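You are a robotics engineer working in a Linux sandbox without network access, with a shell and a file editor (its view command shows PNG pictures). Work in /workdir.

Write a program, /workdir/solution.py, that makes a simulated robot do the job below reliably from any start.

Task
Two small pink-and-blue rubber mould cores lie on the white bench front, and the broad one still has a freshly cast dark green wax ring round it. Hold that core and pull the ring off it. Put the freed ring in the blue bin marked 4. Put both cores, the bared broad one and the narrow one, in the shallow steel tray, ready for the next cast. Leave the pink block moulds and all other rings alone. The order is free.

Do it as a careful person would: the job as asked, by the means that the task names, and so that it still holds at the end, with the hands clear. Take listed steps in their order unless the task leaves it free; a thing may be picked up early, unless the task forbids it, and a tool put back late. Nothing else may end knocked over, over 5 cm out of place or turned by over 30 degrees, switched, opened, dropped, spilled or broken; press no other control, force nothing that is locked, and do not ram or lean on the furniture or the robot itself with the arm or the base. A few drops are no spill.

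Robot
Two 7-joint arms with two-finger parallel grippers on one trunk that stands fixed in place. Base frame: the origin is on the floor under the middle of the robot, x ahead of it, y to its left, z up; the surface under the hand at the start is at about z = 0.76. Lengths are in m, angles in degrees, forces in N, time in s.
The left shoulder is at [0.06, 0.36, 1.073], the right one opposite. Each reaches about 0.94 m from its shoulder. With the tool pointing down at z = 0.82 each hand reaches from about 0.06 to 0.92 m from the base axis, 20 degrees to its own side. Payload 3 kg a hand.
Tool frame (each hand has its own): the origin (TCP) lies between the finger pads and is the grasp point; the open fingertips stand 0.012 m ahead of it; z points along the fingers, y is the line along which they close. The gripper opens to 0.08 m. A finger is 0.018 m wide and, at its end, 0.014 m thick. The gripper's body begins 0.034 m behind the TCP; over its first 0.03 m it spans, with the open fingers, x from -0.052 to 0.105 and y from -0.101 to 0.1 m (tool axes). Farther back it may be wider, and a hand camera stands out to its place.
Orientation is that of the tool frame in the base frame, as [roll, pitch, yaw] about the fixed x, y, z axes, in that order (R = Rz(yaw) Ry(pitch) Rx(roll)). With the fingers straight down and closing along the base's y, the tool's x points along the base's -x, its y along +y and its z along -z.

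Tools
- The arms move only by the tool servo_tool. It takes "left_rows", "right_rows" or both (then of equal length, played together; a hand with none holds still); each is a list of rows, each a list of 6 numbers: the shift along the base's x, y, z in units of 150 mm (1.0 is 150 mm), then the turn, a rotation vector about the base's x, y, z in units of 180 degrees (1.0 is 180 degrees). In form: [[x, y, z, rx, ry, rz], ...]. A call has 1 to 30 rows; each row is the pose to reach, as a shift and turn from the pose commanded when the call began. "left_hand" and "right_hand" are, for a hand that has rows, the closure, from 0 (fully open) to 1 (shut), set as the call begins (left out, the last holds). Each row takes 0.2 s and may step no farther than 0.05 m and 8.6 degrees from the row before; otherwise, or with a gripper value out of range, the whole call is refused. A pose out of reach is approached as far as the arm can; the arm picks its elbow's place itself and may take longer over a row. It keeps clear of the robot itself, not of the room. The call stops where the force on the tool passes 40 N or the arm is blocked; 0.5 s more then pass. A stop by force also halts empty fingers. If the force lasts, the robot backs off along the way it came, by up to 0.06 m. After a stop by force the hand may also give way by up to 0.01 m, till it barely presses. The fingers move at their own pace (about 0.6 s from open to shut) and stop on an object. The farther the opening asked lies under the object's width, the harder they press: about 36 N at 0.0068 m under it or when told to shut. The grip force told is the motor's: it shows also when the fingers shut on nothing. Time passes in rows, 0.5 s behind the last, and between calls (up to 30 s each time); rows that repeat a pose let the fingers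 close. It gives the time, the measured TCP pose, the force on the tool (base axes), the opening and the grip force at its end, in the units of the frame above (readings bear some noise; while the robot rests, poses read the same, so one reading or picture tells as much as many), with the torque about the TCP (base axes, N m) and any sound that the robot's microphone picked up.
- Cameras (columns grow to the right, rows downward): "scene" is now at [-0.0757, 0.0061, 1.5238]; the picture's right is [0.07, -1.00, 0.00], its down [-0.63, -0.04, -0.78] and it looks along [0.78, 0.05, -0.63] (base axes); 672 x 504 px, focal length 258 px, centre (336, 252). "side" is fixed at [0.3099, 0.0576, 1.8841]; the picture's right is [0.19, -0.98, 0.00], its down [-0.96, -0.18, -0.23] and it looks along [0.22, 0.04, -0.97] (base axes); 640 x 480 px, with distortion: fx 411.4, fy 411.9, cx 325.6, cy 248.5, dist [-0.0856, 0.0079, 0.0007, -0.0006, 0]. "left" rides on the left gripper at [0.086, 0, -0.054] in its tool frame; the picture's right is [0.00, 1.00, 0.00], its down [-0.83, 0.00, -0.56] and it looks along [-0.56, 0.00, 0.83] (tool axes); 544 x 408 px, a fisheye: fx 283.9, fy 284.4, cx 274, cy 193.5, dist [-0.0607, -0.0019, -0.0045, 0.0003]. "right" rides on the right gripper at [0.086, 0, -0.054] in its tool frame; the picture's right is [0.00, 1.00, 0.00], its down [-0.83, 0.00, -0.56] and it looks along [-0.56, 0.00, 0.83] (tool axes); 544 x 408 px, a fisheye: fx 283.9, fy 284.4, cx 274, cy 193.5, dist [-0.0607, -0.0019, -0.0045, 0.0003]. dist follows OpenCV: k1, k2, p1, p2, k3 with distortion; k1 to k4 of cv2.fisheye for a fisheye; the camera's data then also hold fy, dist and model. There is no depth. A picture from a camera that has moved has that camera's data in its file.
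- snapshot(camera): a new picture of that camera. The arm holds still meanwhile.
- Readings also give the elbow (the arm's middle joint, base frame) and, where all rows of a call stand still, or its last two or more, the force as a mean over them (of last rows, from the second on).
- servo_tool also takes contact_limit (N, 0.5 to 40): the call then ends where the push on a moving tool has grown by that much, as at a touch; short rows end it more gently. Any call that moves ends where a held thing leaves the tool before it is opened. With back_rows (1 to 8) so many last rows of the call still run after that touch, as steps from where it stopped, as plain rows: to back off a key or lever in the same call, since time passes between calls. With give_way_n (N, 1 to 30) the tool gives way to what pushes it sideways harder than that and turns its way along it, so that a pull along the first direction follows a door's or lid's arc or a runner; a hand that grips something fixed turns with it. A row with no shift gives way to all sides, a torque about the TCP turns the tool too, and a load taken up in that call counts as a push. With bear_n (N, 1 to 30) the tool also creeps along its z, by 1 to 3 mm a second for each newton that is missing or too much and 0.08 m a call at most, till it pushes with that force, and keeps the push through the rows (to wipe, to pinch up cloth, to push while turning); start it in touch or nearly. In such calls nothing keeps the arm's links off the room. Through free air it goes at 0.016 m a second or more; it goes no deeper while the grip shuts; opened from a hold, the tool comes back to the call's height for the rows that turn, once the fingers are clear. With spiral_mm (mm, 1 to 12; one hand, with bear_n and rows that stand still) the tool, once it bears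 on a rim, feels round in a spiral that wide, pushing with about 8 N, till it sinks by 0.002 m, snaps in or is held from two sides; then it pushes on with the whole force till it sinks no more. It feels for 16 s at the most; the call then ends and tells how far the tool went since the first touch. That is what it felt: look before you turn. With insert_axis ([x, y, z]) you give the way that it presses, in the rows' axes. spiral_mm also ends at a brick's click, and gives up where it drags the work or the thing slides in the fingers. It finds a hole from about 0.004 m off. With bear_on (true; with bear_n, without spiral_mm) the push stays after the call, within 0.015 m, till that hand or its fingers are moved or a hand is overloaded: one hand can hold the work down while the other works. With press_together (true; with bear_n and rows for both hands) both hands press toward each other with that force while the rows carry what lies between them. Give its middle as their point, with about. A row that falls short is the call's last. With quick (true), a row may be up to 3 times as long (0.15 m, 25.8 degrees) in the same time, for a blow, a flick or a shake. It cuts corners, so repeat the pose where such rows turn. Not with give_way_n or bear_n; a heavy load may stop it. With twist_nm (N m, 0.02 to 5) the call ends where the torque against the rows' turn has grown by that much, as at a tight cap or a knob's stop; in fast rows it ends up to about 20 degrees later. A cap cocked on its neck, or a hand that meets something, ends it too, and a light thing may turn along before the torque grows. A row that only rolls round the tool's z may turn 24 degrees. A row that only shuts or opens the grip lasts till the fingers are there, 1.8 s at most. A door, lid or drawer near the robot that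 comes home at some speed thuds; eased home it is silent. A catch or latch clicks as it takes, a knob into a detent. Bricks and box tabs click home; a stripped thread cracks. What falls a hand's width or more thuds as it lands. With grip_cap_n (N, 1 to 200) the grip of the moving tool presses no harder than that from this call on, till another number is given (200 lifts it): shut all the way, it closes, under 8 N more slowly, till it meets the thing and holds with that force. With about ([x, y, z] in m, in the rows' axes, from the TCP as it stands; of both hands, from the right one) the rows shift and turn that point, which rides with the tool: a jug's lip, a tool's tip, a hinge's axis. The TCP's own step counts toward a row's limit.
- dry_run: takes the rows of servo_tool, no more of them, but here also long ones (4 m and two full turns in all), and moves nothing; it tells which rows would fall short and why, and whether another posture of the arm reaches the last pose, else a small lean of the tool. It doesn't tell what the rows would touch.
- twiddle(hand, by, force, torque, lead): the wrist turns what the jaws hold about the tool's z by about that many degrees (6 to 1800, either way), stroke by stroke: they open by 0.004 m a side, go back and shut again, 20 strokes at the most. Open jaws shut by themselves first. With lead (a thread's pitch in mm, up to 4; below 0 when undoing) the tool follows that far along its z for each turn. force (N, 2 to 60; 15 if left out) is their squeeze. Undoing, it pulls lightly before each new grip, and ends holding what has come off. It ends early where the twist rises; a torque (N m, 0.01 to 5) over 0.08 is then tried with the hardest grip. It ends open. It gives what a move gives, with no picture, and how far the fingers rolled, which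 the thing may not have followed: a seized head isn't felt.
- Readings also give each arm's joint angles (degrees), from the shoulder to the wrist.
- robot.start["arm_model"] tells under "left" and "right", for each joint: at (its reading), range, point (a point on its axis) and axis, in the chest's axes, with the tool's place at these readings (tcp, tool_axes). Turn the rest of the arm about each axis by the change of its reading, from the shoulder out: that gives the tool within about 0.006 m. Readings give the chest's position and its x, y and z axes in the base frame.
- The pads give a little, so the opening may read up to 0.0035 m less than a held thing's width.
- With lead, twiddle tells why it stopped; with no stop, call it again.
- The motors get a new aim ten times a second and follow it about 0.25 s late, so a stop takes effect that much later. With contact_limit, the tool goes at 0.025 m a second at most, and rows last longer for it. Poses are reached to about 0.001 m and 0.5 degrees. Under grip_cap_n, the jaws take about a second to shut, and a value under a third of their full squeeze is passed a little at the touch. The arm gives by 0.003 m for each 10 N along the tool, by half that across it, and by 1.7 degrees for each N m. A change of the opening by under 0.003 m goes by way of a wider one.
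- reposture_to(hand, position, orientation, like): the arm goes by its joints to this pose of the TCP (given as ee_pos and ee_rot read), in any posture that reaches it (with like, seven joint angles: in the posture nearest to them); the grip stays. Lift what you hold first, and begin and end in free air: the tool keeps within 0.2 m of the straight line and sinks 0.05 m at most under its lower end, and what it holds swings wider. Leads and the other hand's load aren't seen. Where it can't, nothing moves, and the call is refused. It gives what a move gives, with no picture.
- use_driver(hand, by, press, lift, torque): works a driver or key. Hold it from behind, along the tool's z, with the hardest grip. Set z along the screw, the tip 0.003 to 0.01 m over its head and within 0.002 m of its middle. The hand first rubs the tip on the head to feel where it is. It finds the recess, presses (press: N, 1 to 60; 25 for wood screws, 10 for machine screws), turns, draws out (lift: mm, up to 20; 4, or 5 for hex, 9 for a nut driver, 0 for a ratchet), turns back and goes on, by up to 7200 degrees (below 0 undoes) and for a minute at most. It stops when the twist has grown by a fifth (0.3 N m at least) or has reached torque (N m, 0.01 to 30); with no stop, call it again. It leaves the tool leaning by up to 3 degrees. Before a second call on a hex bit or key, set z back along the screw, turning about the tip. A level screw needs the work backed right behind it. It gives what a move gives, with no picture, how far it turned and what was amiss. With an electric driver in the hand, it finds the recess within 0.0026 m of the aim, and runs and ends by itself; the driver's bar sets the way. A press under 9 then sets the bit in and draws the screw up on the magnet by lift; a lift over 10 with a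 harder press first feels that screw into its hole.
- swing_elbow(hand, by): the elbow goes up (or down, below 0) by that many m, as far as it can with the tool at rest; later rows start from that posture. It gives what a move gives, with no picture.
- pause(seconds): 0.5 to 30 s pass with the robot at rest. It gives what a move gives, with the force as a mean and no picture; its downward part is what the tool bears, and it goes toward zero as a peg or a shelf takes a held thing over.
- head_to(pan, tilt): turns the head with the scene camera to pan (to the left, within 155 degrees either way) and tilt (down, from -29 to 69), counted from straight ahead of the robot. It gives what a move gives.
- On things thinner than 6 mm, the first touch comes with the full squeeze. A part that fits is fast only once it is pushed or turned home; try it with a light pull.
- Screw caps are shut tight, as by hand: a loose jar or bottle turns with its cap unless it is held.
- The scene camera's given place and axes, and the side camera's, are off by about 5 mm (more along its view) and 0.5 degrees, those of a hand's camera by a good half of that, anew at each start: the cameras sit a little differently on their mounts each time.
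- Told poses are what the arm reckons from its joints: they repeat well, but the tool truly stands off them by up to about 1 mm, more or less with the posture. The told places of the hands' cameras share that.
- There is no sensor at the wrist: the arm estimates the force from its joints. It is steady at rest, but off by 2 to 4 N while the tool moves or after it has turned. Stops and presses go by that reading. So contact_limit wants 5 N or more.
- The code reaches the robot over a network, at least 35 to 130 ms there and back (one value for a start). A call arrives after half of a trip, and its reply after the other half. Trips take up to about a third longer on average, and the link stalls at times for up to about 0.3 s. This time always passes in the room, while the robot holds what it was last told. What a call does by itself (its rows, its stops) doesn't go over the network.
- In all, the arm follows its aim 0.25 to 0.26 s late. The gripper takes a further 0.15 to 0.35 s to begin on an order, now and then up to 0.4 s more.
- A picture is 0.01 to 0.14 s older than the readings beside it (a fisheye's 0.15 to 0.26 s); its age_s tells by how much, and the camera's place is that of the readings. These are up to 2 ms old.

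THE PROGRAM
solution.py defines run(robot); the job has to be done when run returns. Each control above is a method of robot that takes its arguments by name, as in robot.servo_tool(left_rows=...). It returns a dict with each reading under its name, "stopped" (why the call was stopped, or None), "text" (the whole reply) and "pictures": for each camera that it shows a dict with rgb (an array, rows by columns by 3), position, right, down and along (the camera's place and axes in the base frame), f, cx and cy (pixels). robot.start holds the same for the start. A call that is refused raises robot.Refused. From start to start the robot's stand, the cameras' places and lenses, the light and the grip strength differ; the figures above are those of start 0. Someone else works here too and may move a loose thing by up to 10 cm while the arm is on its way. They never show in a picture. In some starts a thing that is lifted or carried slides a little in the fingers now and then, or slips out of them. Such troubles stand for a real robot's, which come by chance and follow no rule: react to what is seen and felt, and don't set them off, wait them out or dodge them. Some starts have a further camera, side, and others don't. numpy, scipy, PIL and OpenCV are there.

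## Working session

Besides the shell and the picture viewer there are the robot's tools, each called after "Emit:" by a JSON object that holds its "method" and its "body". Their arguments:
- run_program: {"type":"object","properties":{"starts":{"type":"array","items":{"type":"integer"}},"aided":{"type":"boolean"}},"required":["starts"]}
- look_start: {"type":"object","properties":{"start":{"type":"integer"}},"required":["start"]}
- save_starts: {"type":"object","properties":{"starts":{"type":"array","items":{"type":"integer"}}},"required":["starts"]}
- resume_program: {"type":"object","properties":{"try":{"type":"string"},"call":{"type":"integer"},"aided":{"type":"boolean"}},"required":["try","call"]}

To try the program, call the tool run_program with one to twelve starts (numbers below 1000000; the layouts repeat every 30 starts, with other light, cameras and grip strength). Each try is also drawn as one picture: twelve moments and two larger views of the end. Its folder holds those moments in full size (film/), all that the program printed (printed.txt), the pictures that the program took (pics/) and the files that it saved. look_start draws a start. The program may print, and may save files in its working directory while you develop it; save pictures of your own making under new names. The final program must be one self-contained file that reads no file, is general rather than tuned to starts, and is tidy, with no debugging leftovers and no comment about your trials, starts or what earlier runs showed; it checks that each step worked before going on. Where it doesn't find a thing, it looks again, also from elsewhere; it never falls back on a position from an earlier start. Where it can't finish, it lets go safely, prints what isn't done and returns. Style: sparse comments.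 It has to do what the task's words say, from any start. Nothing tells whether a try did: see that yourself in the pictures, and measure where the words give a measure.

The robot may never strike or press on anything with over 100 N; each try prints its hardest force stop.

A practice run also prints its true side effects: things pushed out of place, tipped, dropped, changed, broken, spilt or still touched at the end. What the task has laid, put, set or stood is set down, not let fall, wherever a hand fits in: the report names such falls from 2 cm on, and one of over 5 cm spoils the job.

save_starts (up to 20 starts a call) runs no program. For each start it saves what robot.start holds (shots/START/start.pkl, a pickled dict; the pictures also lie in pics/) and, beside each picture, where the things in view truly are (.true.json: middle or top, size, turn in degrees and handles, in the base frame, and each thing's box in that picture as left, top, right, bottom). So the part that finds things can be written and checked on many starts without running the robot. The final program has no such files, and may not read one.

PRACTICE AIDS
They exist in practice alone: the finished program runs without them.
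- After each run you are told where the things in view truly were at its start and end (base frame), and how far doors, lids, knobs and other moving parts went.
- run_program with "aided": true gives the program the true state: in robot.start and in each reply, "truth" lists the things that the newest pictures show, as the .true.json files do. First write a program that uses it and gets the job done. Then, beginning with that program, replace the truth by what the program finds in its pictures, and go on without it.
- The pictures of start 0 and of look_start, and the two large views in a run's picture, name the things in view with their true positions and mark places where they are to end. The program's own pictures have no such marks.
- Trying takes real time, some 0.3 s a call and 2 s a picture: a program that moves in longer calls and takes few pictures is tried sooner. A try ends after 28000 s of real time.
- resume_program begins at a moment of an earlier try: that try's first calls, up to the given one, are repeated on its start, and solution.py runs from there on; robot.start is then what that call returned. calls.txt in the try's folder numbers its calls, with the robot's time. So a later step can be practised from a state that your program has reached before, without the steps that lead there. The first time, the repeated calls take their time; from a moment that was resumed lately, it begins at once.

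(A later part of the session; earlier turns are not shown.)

Emit:
{"method": "run_program", "body": {"starts": [5,6,7,8,9,10,11,12,13,14], "aided": true}}

```text
start 5: the program ran to its end; ended at 194 s after 139 calls; force stops 0; side effects: none; picture: runs/009_start5/film.png
truly, at the start (base frame, m): broad mould core middle [0.398, 0.008, 0.769], turned 22.0 degrees; freshly cast wax ring middle [0.402, 0.024, 0.772], turned 22.0 degrees; parts bin marked four top [0.78, -0.009, 0.864], turned -100.0 degrees; steel ring tray top [0.39, 0.22, 0.763], turned -90.0 degrees; narrow mould core middle [0.462, -0.074, 0.766], turned -79.0 degrees; start key middle [0.726, -0.303, 0.989], slid to -0.0 (shut 0.0, open 0.002); stop key middle [0.706, -0.325, 0.989], slid to -0.0 (shut 0.0, open 0.002); back key middle [0.686, -0.347, 0.989], slid to -0.0 (shut 0.0, open 0.002); emergency stop middle [0.605, -0.437, 1.057], slid to 0.0 (shut 0.0, open 0.007); fan key middle [0.666, -0.369, 0.989], slid to -0.0 (shut 0.0, open 0.002); temp plus key middle [0.721, -0.299, 0.963], slid to -0.0 (shut 0.0, open 0.002); heat key middle [0.647, -0.391, 0.989], slid to -0.0 (shut 0.0, open 0.002); temp minus key middle [0.702, -0.321, 0.963], slid to -0.0 (shut 0.0, open 0.002); time plus key middle [0.682, -0.343, 0.963], slid to -0.0 (shut 0.0, open 0.002); time minus key middle [0.662, -0.365, 0.963], slid to -0.0 (shut 0.0, open 0.002); zero key middle [0.642, -0.387, 0.963], slid to -0.0 (shut 0.0, open 0.002)
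truly, at the end (base frame, m): broad mould core middle [0.39, 0.192, 0.769], turned 178.0 degrees; freshly cast wax ring middle [0.707, 0.004, 0.868], turned -167.0 degrees; parts bin marked four top [0.78, -0.009, 0.864], turned -100.0 degrees; steel ring tray top [0.39, 0.22, 0.763], turned -90.0 degrees; narrow mould core middle [0.382, 0.241, 0.769], turned -91.0 degrees; emergency stop middle [0.605, -0.437, 1.057], slid to 0.0 (shut 0.0, open 0.007); power switch middle [0.595, -0.428, 0.964], turned to 90.0 degrees (shut 0.0, open 90.0); heat key middle [0.647, -0.391, 0.989], slid to -0.0 (shut 0.0, open 0.002); zero key middle [0.642, -0.387, 0.963], slid to -0.0 (shut 0.0, open 0.002); work card middle [0.445, 0.486, 0.76], its own corners [[0.434, 0.576, 0.76], [0.364, 0.445, 0.761], [0.457, 0.396, 0.76], [0.527, 0.527, 0.76]], 100% lying open; sample case lid middle [0.374, 0.655, 0.789], turned to -0.0 degrees (shut 0.0, open 105.0); fan key middle [0.666, -0.369, 0.989], slid to -0.0 (shut 0.0, open 0.002); time minus key middle [0.662, -0.365, 0.963], slid to -0.0 (shut 0.0, open 0.002); sample case middle [0.375, 0.655, 0.773], turned -90.0 degrees; wax ring middle [0.519, 0.575, 0.776], turned -87.0 degrees; ring mould middle [0.508, 0.575, 0.77], turned -87.0 degrees
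truly, parts that move: start key slides from 0 (shut) to 2 (open) mm: -0 at the start, -0 to -0 on the way, -0 at the end; stop key slides from 0 (shut) to 2 (open) mm: -0 at the start, -0 to -0 on the way, -0 at the end; back key slides from 0 (shut) to 2 (open) mm: -0 at the start, -0 to -0 on the way, -0 at the end; emergency stop slides from 0 (shut) to 7 (open) mm: 0 at the start, 0 to 0 on the way, 0 at the end; fan key slides from 0 (shut) to 2 (open) mm: -0 at the start, -0 to -0 on the way, -0 at the end; temp plus key slides from 0 (shut) to 2 (open) mm: -0 at the start, -0 to -0 on the way, -0 at the end; heat key slides from 0 (shut) to 2 (open) mm: -0 at the start, -0 to -0 on the way, -0 at the end; temp minus key slides from 0 (shut) to 2 (open) mm: -0 at the start, -0 to -0 on the way, -0 at the end
Done.

start 6: the program ran to its end; ended at 191 s after 139 calls; force stops 0; side effects: none; picture: runs/009_start6/film.png
truly, at the start (base frame, m): broad mould core middle [0.448, -0.092, 0.769], turned 22.0 degrees; freshly cast wax ring middle [0.452, -0.076, 0.772], turned 22.0 degrees; parts bin marked four top [0.83, -0.108, 0.864], turned -100.0 degrees; steel ring tray top [0.44, 0.12, 0.763], turned -90.0 degrees; narrow mould core middle [0.512, -0.174, 0.766], turned -79.0 degrees; emergency stop middle [0.655, -0.537, 1.057], slid to 0.0 (shut 0.0, open 0.007); heat key middle [0.697, -0.49, 0.989], slid to -0.0 (shut 0.0, open 0.002); fan key middle [0.717, -0.468, 0.989], slid to -0.0 (shut 0.0, open 0.002); back key middle [0.736, -0.447, 0.989], slid to -0.0 (shut 0.0, open 0.002); stop key middle [0.756, -0.425, 0.989], slid to -0.0 (shut 0.0, open 0.002); zero key middle [0.693, -0.487, 0.963], slid to -0.0 (shut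 0.0, open 0.002); start key middle [0.776, -0.403, 0.989], slid to -0.0 (shut 0.0, open 0.002); power switch middle [0.645, -0.528, 0.964], turned to 90.0 degrees (shut 0.0, open 90.0); time minus key middle [0.712, -0.465, 0.963], slid to -0.0 (shut 0.0, open 0.002); time plus key middle [0.732, -0.443, 0.963], slid to -0.0 (shut 0.0, open 0.002); temp minus key middle [0.752, -0.421, 0.963], slid to -0.0 (shut 0.0, open 0.002)
truly, at the end (base frame, m): broad mould core middle [0.439, 0.094, 0.769], turned 179.0 degrees; freshly cast wax ring middle [0.759, -0.094, 0.868], turned 175.0 degrees; parts bin marked four top [0.83, -0.108, 0.864], turned -100.0 degrees; steel ring tray top [0.44, 0.122, 0.763], turned -90.0 degrees; narrow mould core middle [0.433, 0.145, 0.769], turned -90.0 degrees; emergency stop middle [0.655, -0.537, 1.057], slid to 0.0 (shut 0.0, open 0.007); sample case lid middle [0.424, 0.555, 0.789], turned to -0.0 degrees (shut 0.0, open 105.0); power switch middle [0.645, -0.528, 0.964], turned to 90.0 degrees (shut 0.0, open 90.0); sample case middle [0.425, 0.555, 0.773], turned -90.0 degrees; heat key middle [0.697, -0.49, 0.989], slid to -0.0 (shut 0.0, open 0.002); zero key middle [0.693, -0.487, 0.963], slid to -0.0 (shut 0.0, open 0.002); work card middle [0.495, 0.386, 0.76], its own corners [[0.484, 0.476, 0.76], [0.414, 0.345, 0.761], [0.507, 0.296, 0.76], [0.576, 0.427, 0.76]], 100% lying open; wax ring middle [0.569, 0.476, 0.776], turned -87.0 degrees; talc pouch middle [0.474, -0.296, 0.778]; ring mould middle [0.557, 0.475, 0.77], turned -87.0 degrees; mould top middle [0.545, 0.533, 0.769], turned -79.0 degrees
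truly, parts that move: emergency stop slides from 0 (shut) to 7 (open) mm: 0 at the start, 0 to 0 on the way, 0 at the end; heat key slides from 0 (shut) to 2 (open) mm: -0 at the start, -0 to -0 on the way, -0 at the end; fan key slides from 0 (shut) to 2 (open) mm: -0 at the start, -0 to -0 on the way, -0 at the end; back key slides from 0 (shut) to 2 (open) mm: -0 at the start, -0 to -0 on the way, -0 at the end; stop key slides from 0 (shut) to 2 (open) mm: -0 at the start, -0 to -0 on the way, -0 at the end; zero key slides from 0 (shut) to 2 (open) mm: -0 at the start, -0 to -0 on the way, -0 at the end; start key slides from 0 (shut) to 2 (open) mm: -0 at the start, -0 to -0 on the way, -0 at the end; power switch turns from 0 (shut) to 90 (open) degrees: 90 at the start, 90 to 90 on the way, 90 at the end
Done.

start 7: the program ran to its end; ended at 197 s after 139 calls; force stops 0; side effects: none; picture: runs/009_start7/film.png
truly, at the start (base frame, m): broad mould core middle [0.498, -0.042, 0.769], turned 22.0 degrees; freshly cast wax ring middle [0.502, -0.026, 0.772], turned 22.0 degrees; parts bin marked four top [0.88, -0.058, 0.864], turned -100.0 degrees; steel ring tray top [0.49, 0.17, 0.763], turned -90.0 degrees; narrow mould core middle [0.562, -0.124, 0.766], turned -79.0 degrees; emergency stop middle [0.705, -0.487, 1.057], slid to 0.0 (shut 0.0, open 0.007); heat key middle [0.747, -0.44, 0.989], slid to -0.0 (shut 0.0, open 0.002); power switch middle [0.695, -0.478, 0.964], turned to 90.0 degrees (shut 0.0, open 90.0); fan key middle [0.767, -0.418, 0.989], slid to -0.0 (shut 0.0, open 0.002); zero key middle [0.743, -0.437, 0.963], slid to -0.0 (shut 0.0, open 0.002); back key middle [0.786, -0.397, 0.989], slid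 to -0.0 (shut 0.0, open 0.002); time minus key middle [0.762, -0.415, 0.963], slid to -0.0 (shut 0.0, open 0.002); stop key middle [0.806, -0.375, 0.989], slid to -0.0 (shut 0.0, open 0.002); time plus key middle [0.782, -0.393, 0.963], slid to -0.0 (shut 0.0, open 0.002); temp minus key middle [0.802, -0.371, 0.963], slid to -0.0 (shut 0.0, open 0.002); start key middle [0.826, -0.353, 0.989], slid to -0.0 (shut 0.0, open 0.002)
truly, at the end (base frame, m): broad mould core middle [0.491, 0.147, 0.769], turned 179.0 degrees; freshly cast wax ring middle [0.812, -0.047, 0.868], turned -175.0 degrees; parts bin marked four top [0.88, -0.058, 0.864], turned -100.0 degrees; steel ring tray top [0.49, 0.172, 0.763], turned -90.0 degrees; narrow mould core middle [0.482, 0.196, 0.769], turned -90.0 degrees; sample case lid middle [0.474, 0.605, 0.789], turned to -0.0 degrees (shut 0.0, open 105.0); emergency stop middle [0.705, -0.487, 1.057], slid to 0.0 (shut 0.0, open 0.007); sample case middle [0.475, 0.605, 0.773], turned -90.0 degrees; power switch middle [0.695, -0.478, 0.964], turned to 90.0 degrees (shut 0.0, open 90.0); work card middle [0.545, 0.436, 0.76], its own corners [[0.534, 0.526, 0.76], [0.464, 0.395, 0.761], [0.557, 0.346, 0.76], [0.626, 0.477, 0.76]], 100% lying open; wax ring middle [0.619, 0.526, 0.776], turned -87.0 degrees; ring mould middle [0.607, 0.525, 0.77], turned -87.0 degrees; heat key middle [0.747, -0.44, 0.989], slid to -0.0 (shut 0.0, open 0.002); zero key middle [0.743, -0.437, 0.963], slid to -0.0 (shut 0.0, open 0.002); mould top middle [0.595, 0.583, 0.769], turned -79.0 degrees; talc pouch middle [0.524, -0.246, 0.778]
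truly, parts that move: emergency stop slides from 0 (shut) to 7 (open) mm: 0 at the start, 0 to 0 on the way, 0 at the end; heat key slides from 0 (shut) to 2 (open) mm: -0 at the start, -0 to -0 on the way, -0 at the end; power switch turns from 0 (shut) to 90 (open) degrees: 90 at the start, 90 to 90 on the way, 90 at the end; fan key slides from 0 (shut) to 2 (open) mm: -0 at the start, -0 to -0 on the way, -0 at the end; zero key slides from 0 (shut) to 2 (open) mm: -0 at the start, -0 to -0 on the way, -0 at the end; back key slides from 0 (shut) to 2 (open) mm: -0 at the start, -0 to -0 on the way, -0 at the end; time minus key slides from 0 (shut) to 2 (open) mm: -0 at the start, -0 to -0 on the way, -0 at the end; stop key slides from 0 (shut) to 2 (open) mm: -0 at the start, -0 to -0 on the way, -0 at the end
Done.

start 8: the program ran to its end; ended at 204 s after 142 calls; force stops 0; side effects: none; picture: runs/009_start8/film.png
truly, at the start (base frame, m): broad mould core middle [0.448, 0.008, 0.769], turned 22.0 degrees; freshly cast wax ring middle [0.452, 0.024, 0.772], turned 22.0 degrees; parts bin marked four top [0.83, -0.009, 0.864], turned -100.0 degrees; steel ring tray top [0.44, 0.22, 0.763], turned -90.0 degrees; narrow mould core middle [0.512, -0.074, 0.766], turned -79.0 degrees; emergency stop middle [0.655, -0.437, 1.057], slid to 0.0 (shut 0.0, open 0.007); heat key middle [0.697, -0.391, 0.989], slid to -0.0 (shut 0.0, open 0.002); fan key middle [0.716, -0.369, 0.989], slid to -0.0 (shut 0.0, open 0.002); power switch middle [0.645, -0.428, 0.964], turned to 90.0 degrees (shut 0.0, open 90.0); back key middle [0.736, -0.347, 0.989], slid to -0.0 (shut 0.0, open 0.002); zero key middle [0.692, -0.387, 0.963],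 slid to -0.0 (shut 0.0, open 0.002); time minus key middle [0.712, -0.365, 0.963], slid to -0.0 (shut 0.0, open 0.002); stop key middle [0.756, -0.325, 0.989], slid to -0.0 (shut 0.0, open 0.002); time plus key middle [0.732, -0.343, 0.963], slid to -0.0 (shut 0.0, open 0.002); start key middle [0.776, -0.303, 0.989], slid to -0.0 (shut 0.0, open 0.002); temp minus key middle [0.752, -0.321, 0.963], slid to -0.0 (shut 0.0, open 0.002)
truly, at the end (base frame, m): broad mould core middle [0.441, 0.195, 0.769], turned 179.0 degrees; freshly cast wax ring middle [0.76, 0.002, 0.868], turned -179.0 degrees; parts bin marked four top [0.83, -0.009, 0.864], turned -100.0 degrees; steel ring tray top [0.44, 0.221, 0.763], turned -90.0 degrees; narrow mould core middle [0.434, 0.246, 0.769], turned -91.0 degrees; emergency stop middle [0.655, -0.437, 1.057], slid to 0.0 (shut 0.0, open 0.007); power switch middle [0.645, -0.428, 0.964], turned to 90.0 degrees (shut 0.0, open 90.0); sample case lid middle [0.424, 0.655, 0.789], turned to -0.0 degrees (shut 0.0, open 105.0); work card middle [0.495, 0.486, 0.76], its own corners [[0.484, 0.576, 0.76], [0.414, 0.445, 0.761], [0.507, 0.396, 0.76], [0.577, 0.526, 0.76]], 100% lying open; sample case middle [0.425, 0.655, 0.773], turned -90.0 degrees; heat key middle [0.697, -0.391, 0.989], slid to -0.0 (shut 0.0, open 0.002); zero key middle [0.692, -0.387, 0.963], slid to -0.0 (shut 0.0, open 0.002); wax ring middle [0.569, 0.575, 0.776], turned -87.0 degrees; ring mould middle [0.558, 0.575, 0.77], turned -87.0 degrees; fan key middle [0.716, -0.369, 0.989], slid to -0.0 (shut 0.0, open 0.002); time minus key middle [0.712, -0.365, 0.963], slid to -0.0 (shut 0.0, open 0.002)
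truly, parts that move: emergency stop slides from 0 (shut) to 7 (open) mm: 0 at the start, 0 to 0 on the way, 0 at the end; heat key slides from 0 (shut) to 2 (open) mm: -0 at the start, -0 to -0 on the way, -0 at the end; fan key slides from 0 (shut) to 2 (open) mm: -0 at the start, -0 to -0 on the way, -0 at the end; power switch turns from 0 (shut) to 90 (open) degrees: 90 at the start, 90 to 90 on the way, 90 at the end; back key slides from 0 (shut) to 2 (open) mm: -0 at the start, -0 to -0 on the way, -0 at the end; zero key slides from 0 (shut) to 2 (open) mm: -0 at the start, -0 to -0 on the way, -0 at the end; time minus key slides from 0 (shut) to 2 (open) mm: -0 at the start, -0 to -0 on the way, -0 at the end; stop key slides from 0 (shut) to 2 (open) mm: -0 at the start, -0 to -0 on the way, -0 at the end
Done.

start 9: the program ran to its end; ended at 193 s after 139 calls; force stops 0; side effects: none; picture: runs/009_start9/film.png
truly, at the start (base frame, m): broad mould core middle [0.448, -0.042, 0.769], turned 22.0 degrees; freshly cast wax ring middle [0.452, -0.026, 0.772], turned 22.0 degrees; parts bin marked four top [0.83, -0.059, 0.864], turned -100.0 degrees; steel ring tray top [0.44, 0.17, 0.763], turned -90.0 degrees; narrow mould core middle [0.512, -0.124, 0.766], turned -79.0 degrees; emergency stop middle [0.655, -0.487, 1.057], slid to 0.0 (shut 0.0, open 0.007); fan key middle [0.716, -0.419, 0.989], slid to -0.0 (shut 0.0, open 0.002); heat key middle [0.697, -0.441, 0.989], slid to -0.0 (shut 0.0, open 0.002); back key middle [0.736, -0.397, 0.989], slid to -0.0 (shut 0.0, open 0.002); stop key middle [0.756, -0.375, 0.989], slid to -0.0 (shut 0.0, open 0.002); start key middle [0.776, -0.353, 0.989], slid to -0.0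 (shut 0.0, open 0.002); time minus key middle [0.712, -0.415, 0.963], slid to -0.0 (shut 0.0, open 0.002); zero key middle [0.692, -0.437, 0.963], slid to -0.0 (shut 0.0, open 0.002); time plus key middle [0.732, -0.393, 0.963], slid to -0.0 (shut 0.0, open 0.002); power switch middle [0.645, -0.478, 0.964], turned to 90.0 degrees (shut 0.0, open 90.0); temp minus key middle [0.752, -0.371, 0.963], slid to -0.0 (shut 0.0, open 0.002)
truly, at the end (base frame, m): broad mould core middle [0.438, 0.143, 0.769], turned 178.0 degrees; freshly cast wax ring middle [0.76, -0.046, 0.868], turned -173.0 degrees; parts bin marked four top [0.83, -0.059, 0.864], turned -100.0 degrees; steel ring tray top [0.44, 0.17, 0.763], turned -90.0 degrees; narrow mould core middle [0.432, 0.194, 0.769], turned -90.0 degrees; emergency stop middle [0.655, -0.487, 1.057], slid to 0.0 (shut 0.0, open 0.007); power switch middle [0.645, -0.478, 0.964], turned to 90.0 degrees (shut 0.0, open 90.0); sample case lid middle [0.424, 0.605, 0.789], turned to -0.0 degrees (shut 0.0, open 105.0); sample case middle [0.425, 0.605, 0.773], turned -90.0 degrees; work card middle [0.495, 0.436, 0.76], its own corners [[0.484, 0.526, 0.76], [0.414, 0.395, 0.761], [0.507, 0.346, 0.76], [0.577, 0.476, 0.76]], 100% lying open; heat key middle [0.697, -0.441, 0.989], slid to -0.0 (shut 0.0, open 0.002); zero key middle [0.692, -0.437, 0.963], slid to -0.0 (shut 0.0, open 0.002); wax ring middle [0.569, 0.525, 0.776], turned -87.0 degrees; ring mould middle [0.558, 0.525, 0.77], turned -87.0 degrees; fan key middle [0.716, -0.419, 0.989], slid to -0.0 (shut 0.0, open 0.002); mould top middle [0.545, 0.583, 0.769], turned -79.0 degrees
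truly, parts that move: emergency stop slides from 0 (shut) to 7 (open) mm: 0 at the start, 0 to 0 on the way, 0 at the end; fan key slides from 0 (shut) to 2 (open) mm: -0 at the start, -0 to -0 on the way, -0 at the end; heat key slides from 0 (shut) to 2 (open) mm: -0 at the start, -0 to -0 on the way, -0 at the end; back key slides from 0 (shut) to 2 (open) mm: -0 at the start, -0 to -0 on the way, -0 at the end; stop key slides from 0 (shut) to 2 (open) mm: -0 at the start, -0 to -0 on the way, -0 at the end; start key slides from 0 (shut) to 2 (open) mm: -0 at the start, -0 to -0 on the way, -0 at the end; time minus key slides from 0 (shut) to 2 (open) mm: -0 at the start, -0 to -0 on the way, -0 at the end; zero key slides from 0 (shut) to 2 (open) mm: -0 at the start, -0 to -0 on the way, -0 at the end
Done.

start 10: the program ran to its end; ended at 190 s after 139 calls; force stops 0; side effects: none; picture: runs/009_start10/film.png
truly, at the start (base frame, m): broad mould core middle [0.398, 0.008, 0.769], turned 22.0 degrees; freshly cast wax ring middle [0.402, 0.024, 0.772], turned 22.0 degrees; parts bin marked four top [0.78, -0.008, 0.864], turned -100.0 degrees; steel ring tray top [0.39, 0.22, 0.763], turned -90.0 degrees; narrow mould core middle [0.462, -0.074, 0.766], turned -79.0 degrees; emergency stop middle [0.605, -0.437, 1.057], slid to 0.0 (shut 0.0, open 0.007); stop key middle [0.706, -0.325, 0.989], slid to -0.0 (shut 0.0, open 0.002); back key middle [0.686, -0.347, 0.989], slid to -0.0 (shut 0.0, open 0.002); start key middle [0.726, -0.303, 0.989], slid to -0.0 (shut 0.0, open 0.002); fan key middle [0.667, -0.368, 0.989], slid to -0.0 (shut 0.0, open 0.002); heat key middle [0.647, -0.39, 0.989], slid to -0.0 (shut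 0.0, open 0.002); temp minus key middle [0.702, -0.321, 0.963], slid to -0.0 (shut 0.0, open 0.002); time plus key middle [0.682, -0.343, 0.963], slid to -0.0 (shut 0.0, open 0.002); temp plus key middle [0.721, -0.299, 0.963], slid to -0.0 (shut 0.0, open 0.002); time minus key middle [0.662, -0.365, 0.963], slid to -0.0 (shut 0.0, open 0.002); zero key middle [0.643, -0.387, 0.963], slid to -0.0 (shut 0.0, open 0.002)
truly, at the end (base frame, m): broad mould core middle [0.387, 0.195, 0.769], turned 180.0 degrees; freshly cast wax ring middle [0.711, 0.004, 0.868], turned -171.0 degrees; parts bin marked four top [0.781, -0.008, 0.864], turned -100.0 degrees; steel ring tray top [0.39, 0.22, 0.763], turned -90.0 degrees; narrow mould core middle [0.381, 0.245, 0.769], turned -90.0 degrees; emergency stop middle [0.605, -0.437, 1.057], slid to 0.0 (shut 0.0, open 0.007); power switch middle [0.595, -0.428, 0.964], turned to 90.0 degrees (shut 0.0, open 90.0); heat key middle [0.647, -0.39, 0.989], slid to -0.0 (shut 0.0, open 0.002); zero key middle [0.643, -0.387, 0.963], slid to -0.0 (shut 0.0, open 0.002); work card middle [0.445, 0.486, 0.76], its own corners [[0.434, 0.576, 0.76], [0.364, 0.445, 0.761], [0.457, 0.396, 0.76], [0.526, 0.527, 0.76]], 100% lying open; sample case lid middle [0.374, 0.655, 0.789], turned to -0.0 degrees (shut 0.0, open 105.0); fan key middle [0.667, -0.368, 0.989], slid to -0.0 (shut 0.0, open 0.002); time minus key middle [0.662, -0.365, 0.963], slid to -0.0 (shut 0.0, open 0.002); sample case middle [0.375, 0.655, 0.773], turned -90.0 degrees; wax ring middle [0.519, 0.576, 0.776], turned -87.0 degrees; ring mould middle [0.507, 0.575, 0.77], turned -87.0 degrees
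truly, parts that move: emergency stop slides from 0 (shut) to 7 (open) mm: 0 at the start, 0 to 0 on the way, 0 at the end; stop key slides from 0 (shut) to 2 (open) mm: -0 at the start, -0 to -0 on the way, -0 at the end; back key slides from 0 (shut) to 2 (open) mm: -0 at the start, -0 to -0 on the way, -0 at the end; start key slides from 0 (shut) to 2 (open) mm: -0 at the start, -0 to -0 on the way, -0 at the end; fan key slides from 0 (shut) to 2 (open) mm: -0 at the start, -0 to -0 on the way, -0 at the end; heat key slides from 0 (shut) to 2 (open) mm: -0 at the start, -0 to -0 on the way, -0 at the end; temp minus key slides from 0 (shut) to 2 (open) mm: -0 at the start, -0 to -0 on the way, -0 at the end; time plus key slides from 0 (shut) to 2 (open) mm: -0 at the start, -0 to -0 on the way, -0 at the end
Done.

start 11: the program ran to its end; ended at 189 s after 139 calls; force stops 0; side effects: none; picture: runs/009_start11/film.png
truly, at the start (base frame, m): broad mould core middle [0.448, -0.092, 0.769], turned 22.0 degrees; freshly cast wax ring middle [0.452, -0.076, 0.772], turned 22.0 degrees; parts bin marked four top [0.83, -0.109, 0.864], turned -100.0 degrees; steel ring tray top [0.44, 0.12, 0.763], turned -90.0 degrees; narrow mould core middle [0.512, -0.174, 0.766], turned -79.0 degrees; wax ring middle [0.823, 0.178, 0.896], turned -16.0 degrees; wax ring middle [0.828, 0.172, 0.89], turned -160.0 degrees; wax ring middle [0.822, 0.196, 0.896], turned 173.0 degrees; wax ring middle [0.796, 0.215, 0.885], turned -114.0 degrees; emergency stop middle [0.655, -0.537, 1.057], slid to 0.0 (shut 0.0, open 0.007); wax ring middle [0.815, 0.185, 0.881], turned -137.0 degrees; wax ring middle [0.817, 0.174, 0.883], turned 163.0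 degrees; wax ring middle [0.816, 0.154, 0.874], turned -95.0 degrees; wax ring middle [0.819, 0.206, 0.88], turned 97.0 degrees; wax ring middle [0.819, 0.19, 0.868], turned 2.0 degrees; wax ring middle [0.828, 0.209, 0.869], turned -102.0 degrees
truly, at the end (base frame, m): broad mould core middle [0.439, 0.097, 0.769], turned -179.0 degrees; freshly cast wax ring middle [0.75, -0.104, 0.868], turned -174.0 degrees; parts bin marked four top [0.83, -0.109, 0.864], turned -100.0 degrees; steel ring tray top [0.44, 0.12, 0.763], turned -90.0 degrees; narrow mould core middle [0.422, 0.14, 0.769], turned -89.0 degrees; emergency stop middle [0.655, -0.537, 1.057], slid to 0.0 (shut 0.0, open 0.007); sample case lid middle [0.424, 0.555, 0.789], turned to -0.0 degrees (shut 0.0, open 105.0); power switch middle [0.645, -0.528, 0.964], turned to 90.0 degrees (shut 0.0, open 90.0); sample case middle [0.425, 0.555, 0.773], turned -90.0 degrees; heat key middle [0.697, -0.491, 0.989], slid to -0.0 (shut 0.0, open 0.002); zero key middle [0.692, -0.487, 0.963], slid to -0.0 (shut 0.0, open 0.002); work card middle [0.495, 0.386, 0.76], its own corners [[0.484, 0.476, 0.76], [0.414, 0.345, 0.761], [0.507, 0.296, 0.76], [0.577, 0.426, 0.76]], 100% lying open; wax ring middle [0.569, 0.475, 0.776], turned -87.0 degrees; talc pouch middle [0.474, -0.296, 0.778]; ring mould middle [0.558, 0.475, 0.77], turned -87.0 degrees; mould top middle [0.545, 0.533, 0.769], turned -79.0 degrees
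truly, parts that move: emergency stop slides from 0 (shut) to 7 (open) mm: 0 at the start, 0 to 0 on the way, 0 at the end; shallow bench drawer slides from 0 (shut) to 155 (open) mm: 0 at the start, 0 to 0 on the way, 0 at the end; power switch turns from 0 (shut) to 90 (open) degrees: 90 at the start, 90 to 90 on the way, 90 at the end; sample case lid turns from 0 (shut) to 105 (open) degrees: -0 at the start, -0 to -0 on the way, -0 at the end; heat key slides from 0 (shut) to 2 (open) mm: -0 at the start, -0 to -0 on the way, -0 at the end; zero key slides from 0 (shut) to 2 (open) mm: -0 at the start, -0 to -0 on the way, -0 at the end; fan key slides from 0 (shut) to 2 (open) mm: -0 at the start, -0 to -0 on the way, -0 at the end; injector guard turns from 0 (shut) to 120 (open) degrees: -0 at the start, -0 to -0 on the way, -0 at the end
Done.

start 12: the program ran to its end; ended at 644 s after 475 calls; force stops 0; side effects: none; picture: runs/009_start12/film.png
truly, at the start (base frame, m): broad mould core middle [0.498, -0.042, 0.769], turned 22.0 degrees; freshly cast wax ring middle [0.502, -0.026, 0.772], turned 22.0 degrees; parts bin marked four top [0.88, -0.059, 0.864], turned -100.0 degrees; steel ring tray top [0.49, 0.17, 0.763], turned -90.0 degrees; narrow mould core middle [0.562, -0.124, 0.766], turned -79.0 degrees; emergency stop middle [0.705, -0.487, 1.057], slid to 0.0 (shut 0.0, open 0.007); fan key middle [0.766, -0.419, 0.989], slid to -0.0 (shut 0.0, open 0.002); back key middle [0.786, -0.397, 0.989], slid to -0.0 (shut 0.0, open 0.002); heat key middle [0.747, -0.441, 0.989], slid to -0.0 (shut 0.0, open 0.002); stop key middle [0.806, -0.375, 0.989], slid to -0.0 (shut 0.0, open 0.002); start key middle [0.826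, -0.353, 0.989], slid to -0.0 (shut 0.0, open 0.002); time minus key middle [0.762, -0.415, 0.963], slid to -0.0 (shut 0.0, open 0.002); time plus key middle [0.782, -0.393, 0.963], slid to -0.0 (shut 0.0, open 0.002); zero key middle [0.742, -0.437, 0.963], slid to -0.0 (shut 0.0, open 0.002); temp minus key middle [0.802, -0.371, 0.963], slid to -0.0 (shut 0.0, open 0.002); power switch middle [0.695, -0.478, 0.964], turned to 90.0 degrees (shut 0.0, open 90.0)
truly, at the end (base frame, m): broad mould core middle [0.49, 0.15, 0.769], turned -179.0 degrees; freshly cast wax ring middle [0.804, -0.035, 0.868], turned 154.0 degrees; parts bin marked four top [0.88, -0.059, 0.864], turned -100.0 degrees; steel ring tray top [0.49, 0.17, 0.763], turned -90.0 degrees; narrow mould core middle [0.473, 0.197, 0.769], turned -90.0 degrees; sample case lid middle [0.474, 0.605, 0.789], turned to -0.0 degrees (shut 0.0, open 105.0); emergency stop middle [0.705, -0.487, 1.057], slid to 0.0 (shut 0.0, open 0.007); sample case middle [0.475, 0.605, 0.773], turned -90.0 degrees; power switch middle [0.695, -0.478, 0.964], turned to 90.0 degrees (shut 0.0, open 90.0); work card middle [0.545, 0.436, 0.76], its own corners [[0.534, 0.526, 0.76], [0.464, 0.395, 0.761], [0.557, 0.346, 0.76], [0.627, 0.476, 0.76]], 100% lying open; wax ring middle [0.619, 0.525, 0.776], turned -87.0 degrees; heat key middle [0.747, -0.441, 0.989], slid to -0.0 (shut 0.0, open 0.002); ring mould middle [0.608, 0.525, 0.77], turned -87.0 degrees; zero key middle [0.742, -0.437, 0.963], slid to -0.0 (shut 0.0, open 0.002); mould top middle [0.595, 0.583, 0.769], turned -79.0 degrees; talc pouch middle [0.524, -0.246, 0.778]
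truly, parts that move: emergency stop slides from 0 (shut) to 7 (open) mm: 0 at the start, 0 to 0 on the way, 0 at the end; fan key slides from 0 (shut) to 2 (open) mm: -0 at the start, -0 to -0 on the way, -0 at the end; back key slides from 0 (shut) to 2 (open) mm: -0 at the start, -0 to -0 on the way, -0 at the end; heat key slides from 0 (shut) to 2 (open) mm: -0 at the start, -0 to -0 on the way, -0 at the end; stop key slides from 0 (shut) to 2 (open) mm: -0 at the start, -0 to -0 on the way, -0 at the end; start key slides from 0 (shut) to 2 (open) mm: -0 at the start, -0 to -0 on the way, -0 at the end; time minus key slides from 0 (shut) to 2 (open) mm: -0 at the start, -0 to -0 on the way, -0 at the end; time plus key slides from 0 (shut) to 2 (open) mm: -0 at the start, -0 to -0 on the way, -0 at the end
Setback: the ring does not show in the bin.
Setback: the left arm fell short.
Setback: the left arm fell short.
Setback: the left arm fell short.
Setback: the left arm fell short.
Setback: the left arm fell short.
Setback: the left arm fell short.
Not done: the ring is not in bin 4.

start 13: the program ran to its end; ended at 196 s after 139 calls; force stops 0; side effects: none; picture: runs/009_start13/film.png
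truly, at the start (base frame, m): broad mould core middle [0.448, 0.008, 0.769], turned 22.0 degrees; freshly cast wax ring middle [0.452, 0.024, 0.772], turned 22.0 degrees; parts bin marked four top [0.83, -0.008, 0.864], turned -100.0 degrees; steel ring tray top [0.44, 0.22, 0.763], turned -90.0 degrees; narrow mould core middle [0.512, -0.074, 0.766], turned -79.0 degrees; emergency stop middle [0.655, -0.437, 1.057], slid to 0.0 (shut 0.0, open 0.007); back key middle [0.736, -0.347, 0.989], slid to -0.0 (shut 0.0, open 0.002); fan key middle [0.717, -0.368, 0.989], slid to -0.0 (shut 0.0, open 0.002); stop key middle [0.756, -0.325, 0.989], slid to -0.0 (shut 0.0, open 0.002); heat key middle [0.697, -0.39, 0.989], slid to -0.0 (shut 0.0, open 0.002); start key middle [0.776, -0.303, 0.989], slid to -0.0 (shut 0.0, open 0.002); time plus key middle [0.732, -0.343, 0.963], slid to -0.0 (shut 0.0, open 0.002); time minus key middle [0.712, -0.365, 0.963], slid to -0.0 (shut 0.0, open 0.002); temp minus key middle [0.752, -0.321, 0.963], slid to -0.0 (shut 0.0, open 0.002); zero key middle [0.693, -0.387, 0.963], slid to -0.0 (shut 0.0, open 0.002); temp plus key middle [0.771, -0.299, 0.963], slid to -0.0 (shut 0.0, open 0.002)
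truly, at the end (base frame, m): broad mould core middle [0.44, 0.2, 0.769], turned -180.0 degrees; freshly cast wax ring middle [0.757, 0.003, 0.868], turned -171.0 degrees; parts bin marked four top [0.83, -0.008, 0.864], turned -100.0 degrees; steel ring tray top [0.44, 0.221, 0.763], turned -90.0 degrees; narrow mould core middle [0.434, 0.255, 0.769], turned -90.0 degrees; emergency stop middle [0.655, -0.437, 1.057], slid to 0.0 (shut 0.0, open 0.007); power switch middle [0.645, -0.428, 0.964], turned to 90.0 degrees (shut 0.0, open 90.0); sample case lid middle [0.424, 0.655, 0.789], turned to -0.0 degrees (shut 0.0, open 105.0); work card middle [0.495, 0.486, 0.76], its own corners [[0.484, 0.576, 0.76], [0.414, 0.445, 0.761], [0.507, 0.396, 0.76], [0.576, 0.527, 0.76]], 100% lying open; sample case middle [0.425, 0.655, 0.773], turned -90.0 degrees; heat key middle [0.697, -0.39, 0.989], slid to -0.0 (shut 0.0, open 0.002); zero key middle [0.693, -0.387, 0.963], slid to -0.0 (shut 0.0, open 0.002); wax ring middle [0.569, 0.576, 0.776], turned -87.0 degrees; ring mould middle [0.557, 0.575, 0.77], turned -87.0 degrees; fan key middle [0.717, -0.368, 0.989], slid to -0.0 (shut 0.0, open 0.002); time minus key middle [0.712, -0.365, 0.963], slid to -0.0 (shut 0.0, open 0.002)
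truly, parts that move: emergency stop slides from 0 (shut) to 7 (open) mm: 0 at the start, 0 to 0 on the way, 0 at the end; back key slides from 0 (shut) to 2 (open) mm: -0 at the start, -0 to -0 on the way, -0 at the end; fan key slides from 0 (shut) to 2 (open) mm: -0 at the start, -0 to -0 on the way, -0 at the end; stop key slides from 0 (shut) to 2 (open) mm: -0 at the start, -0 to -0 on the way, -0 at the end; heat key slides from 0 (shut) to 2 (open) mm: -0 at the start, -0 to -0 on the way, -0 at the end; start key slides from 0 (shut) to 2 (open) mm: -0 at the start, -0 to -0 on the way, -0 at the end; time plus key slides from 0 (shut) to 2 (open) mm: -0 at the start, -0 to -0 on the way, -0 at the end; time minus key slides from 0 (shut) to 2 (open) mm: -0 at the start, -0 to -0 on the way, -0 at the end
Done.

start 14: the program ran to its end; ended at 188 s after 139 calls; force stops 0; side effects: none; picture: runs/009_start14/film.png
truly, at the start (base frame, m): broad mould core middle [0.448, -0.042, 0.769], turned 22.0 degrees; freshly cast wax ring middle [0.452, -0.026, 0.772], turned 22.0 degrees; parts bin marked four top [0.83, -0.059, 0.864], turned -100.0 degrees; steel ring tray top [0.44, 0.17, 0.763], turned -90.0 degrees; narrow mould core middle [0.512, -0.124, 0.766], turned -79.0 degrees; emergency stop middle [0.655, -0.487, 1.057], slid to 0.0 (shut 0.0, open 0.007); back key middle [0.736, -0.397, 0.989], slid to -0.0 (shut 0.0, open 0.002); fan key middle [0.716, -0.419, 0.989], slid to -0.0 (shut 0.0, open 0.002); stop key middle [0.756, -0.375, 0.989], slid to -0.0 (shut 0.0, open 0.002); heat key middle [0.697, -0.441, 0.989], slid to -0.0 (shut 0.0, open 0.002); start key middle [0.776, -0.353, 0.989], slid to -0.0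 (shut 0.0, open 0.002); time plus key middle [0.732, -0.393, 0.963], slid to -0.0 (shut 0.0, open 0.002); time minus key middle [0.712, -0.415, 0.963], slid to -0.0 (shut 0.0, open 0.002); temp minus key middle [0.752, -0.371, 0.963], slid to -0.0 (shut 0.0, open 0.002); zero key middle [0.692, -0.437, 0.963], slid to -0.0 (shut 0.0, open 0.002); temp plus key middle [0.771, -0.349, 0.963], slid to -0.0 (shut 0.0, open 0.002)
truly, at the end (base frame, m): broad mould core middle [0.438, 0.147, 0.769], turned -179.0 degrees; freshly cast wax ring middle [0.76, -0.044, 0.868], turned -175.0 degrees; parts bin marked four top [0.83, -0.059, 0.864], turned -100.0 degrees; steel ring tray top [0.44, 0.17, 0.763], turned -90.0 degrees; narrow mould core middle [0.422, 0.192, 0.769], turned -90.0 degrees; emergency stop middle [0.655, -0.487, 1.057], slid to 0.0 (shut 0.0, open 0.007); power switch middle [0.645, -0.478, 0.964], turned to 90.0 degrees (shut 0.0, open 90.0); sample case lid middle [0.424, 0.605, 0.789], turned to -0.0 degrees (shut 0.0, open 105.0); sample case middle [0.425, 0.605, 0.773], turned -90.0 degrees; work card middle [0.495, 0.436, 0.76], its own corners [[0.484, 0.526, 0.76], [0.414, 0.395, 0.761], [0.507, 0.346, 0.76], [0.577, 0.476, 0.76]], 100% lying open; heat key middle [0.697, -0.441, 0.989], slid to -0.0 (shut 0.0, open 0.002); zero key middle [0.692, -0.437, 0.963], slid to -0.0 (shut 0.0, open 0.002); wax ring middle [0.569, 0.525, 0.776], turned -87.0 degrees; ring mould middle [0.558, 0.525, 0.77], turned -87.0 degrees; fan key middle [0.716, -0.419, 0.989], slid to -0.0 (shut 0.0, open 0.002); mould top middle [0.545, 0.583, 0.769], turned -79.0 degrees
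truly, parts that move: emergency stop slides from 0 (shut) to 7 (open) mm: 0 at the start, 0 to 0 on the way, 0 at the end; back key slides from 0 (shut) to 2 (open) mm: -0 at the start, -0 to -0 on the way, -0 at the end; fan key slides from 0 (shut) to 2 (open) mm: -0 at the start, -0 to -0 on the way, -0 at the end; stop key slides from 0 (shut) to 2 (open) mm: -0 at the start, -0 to -0 on the way, -0 at the end; heat key slides from 0 (shut) to 2 (open) mm: -0 at the start, -0 to -0 on the way, -0 at the end; start key slides from 0 (shut) to 2 (open) mm: -0 at the start, -0 to -0 on the way, -0 at the end; time plus key slides from 0 (shut) to 2 (open) mm: -0 at the start, -0 to -0 on the way, -0 at the end; time minus key slides from 0 (shut) to 2 (open) mm: -0 at the start, -0 to -0 on the way, -0 at the end
Done.
```

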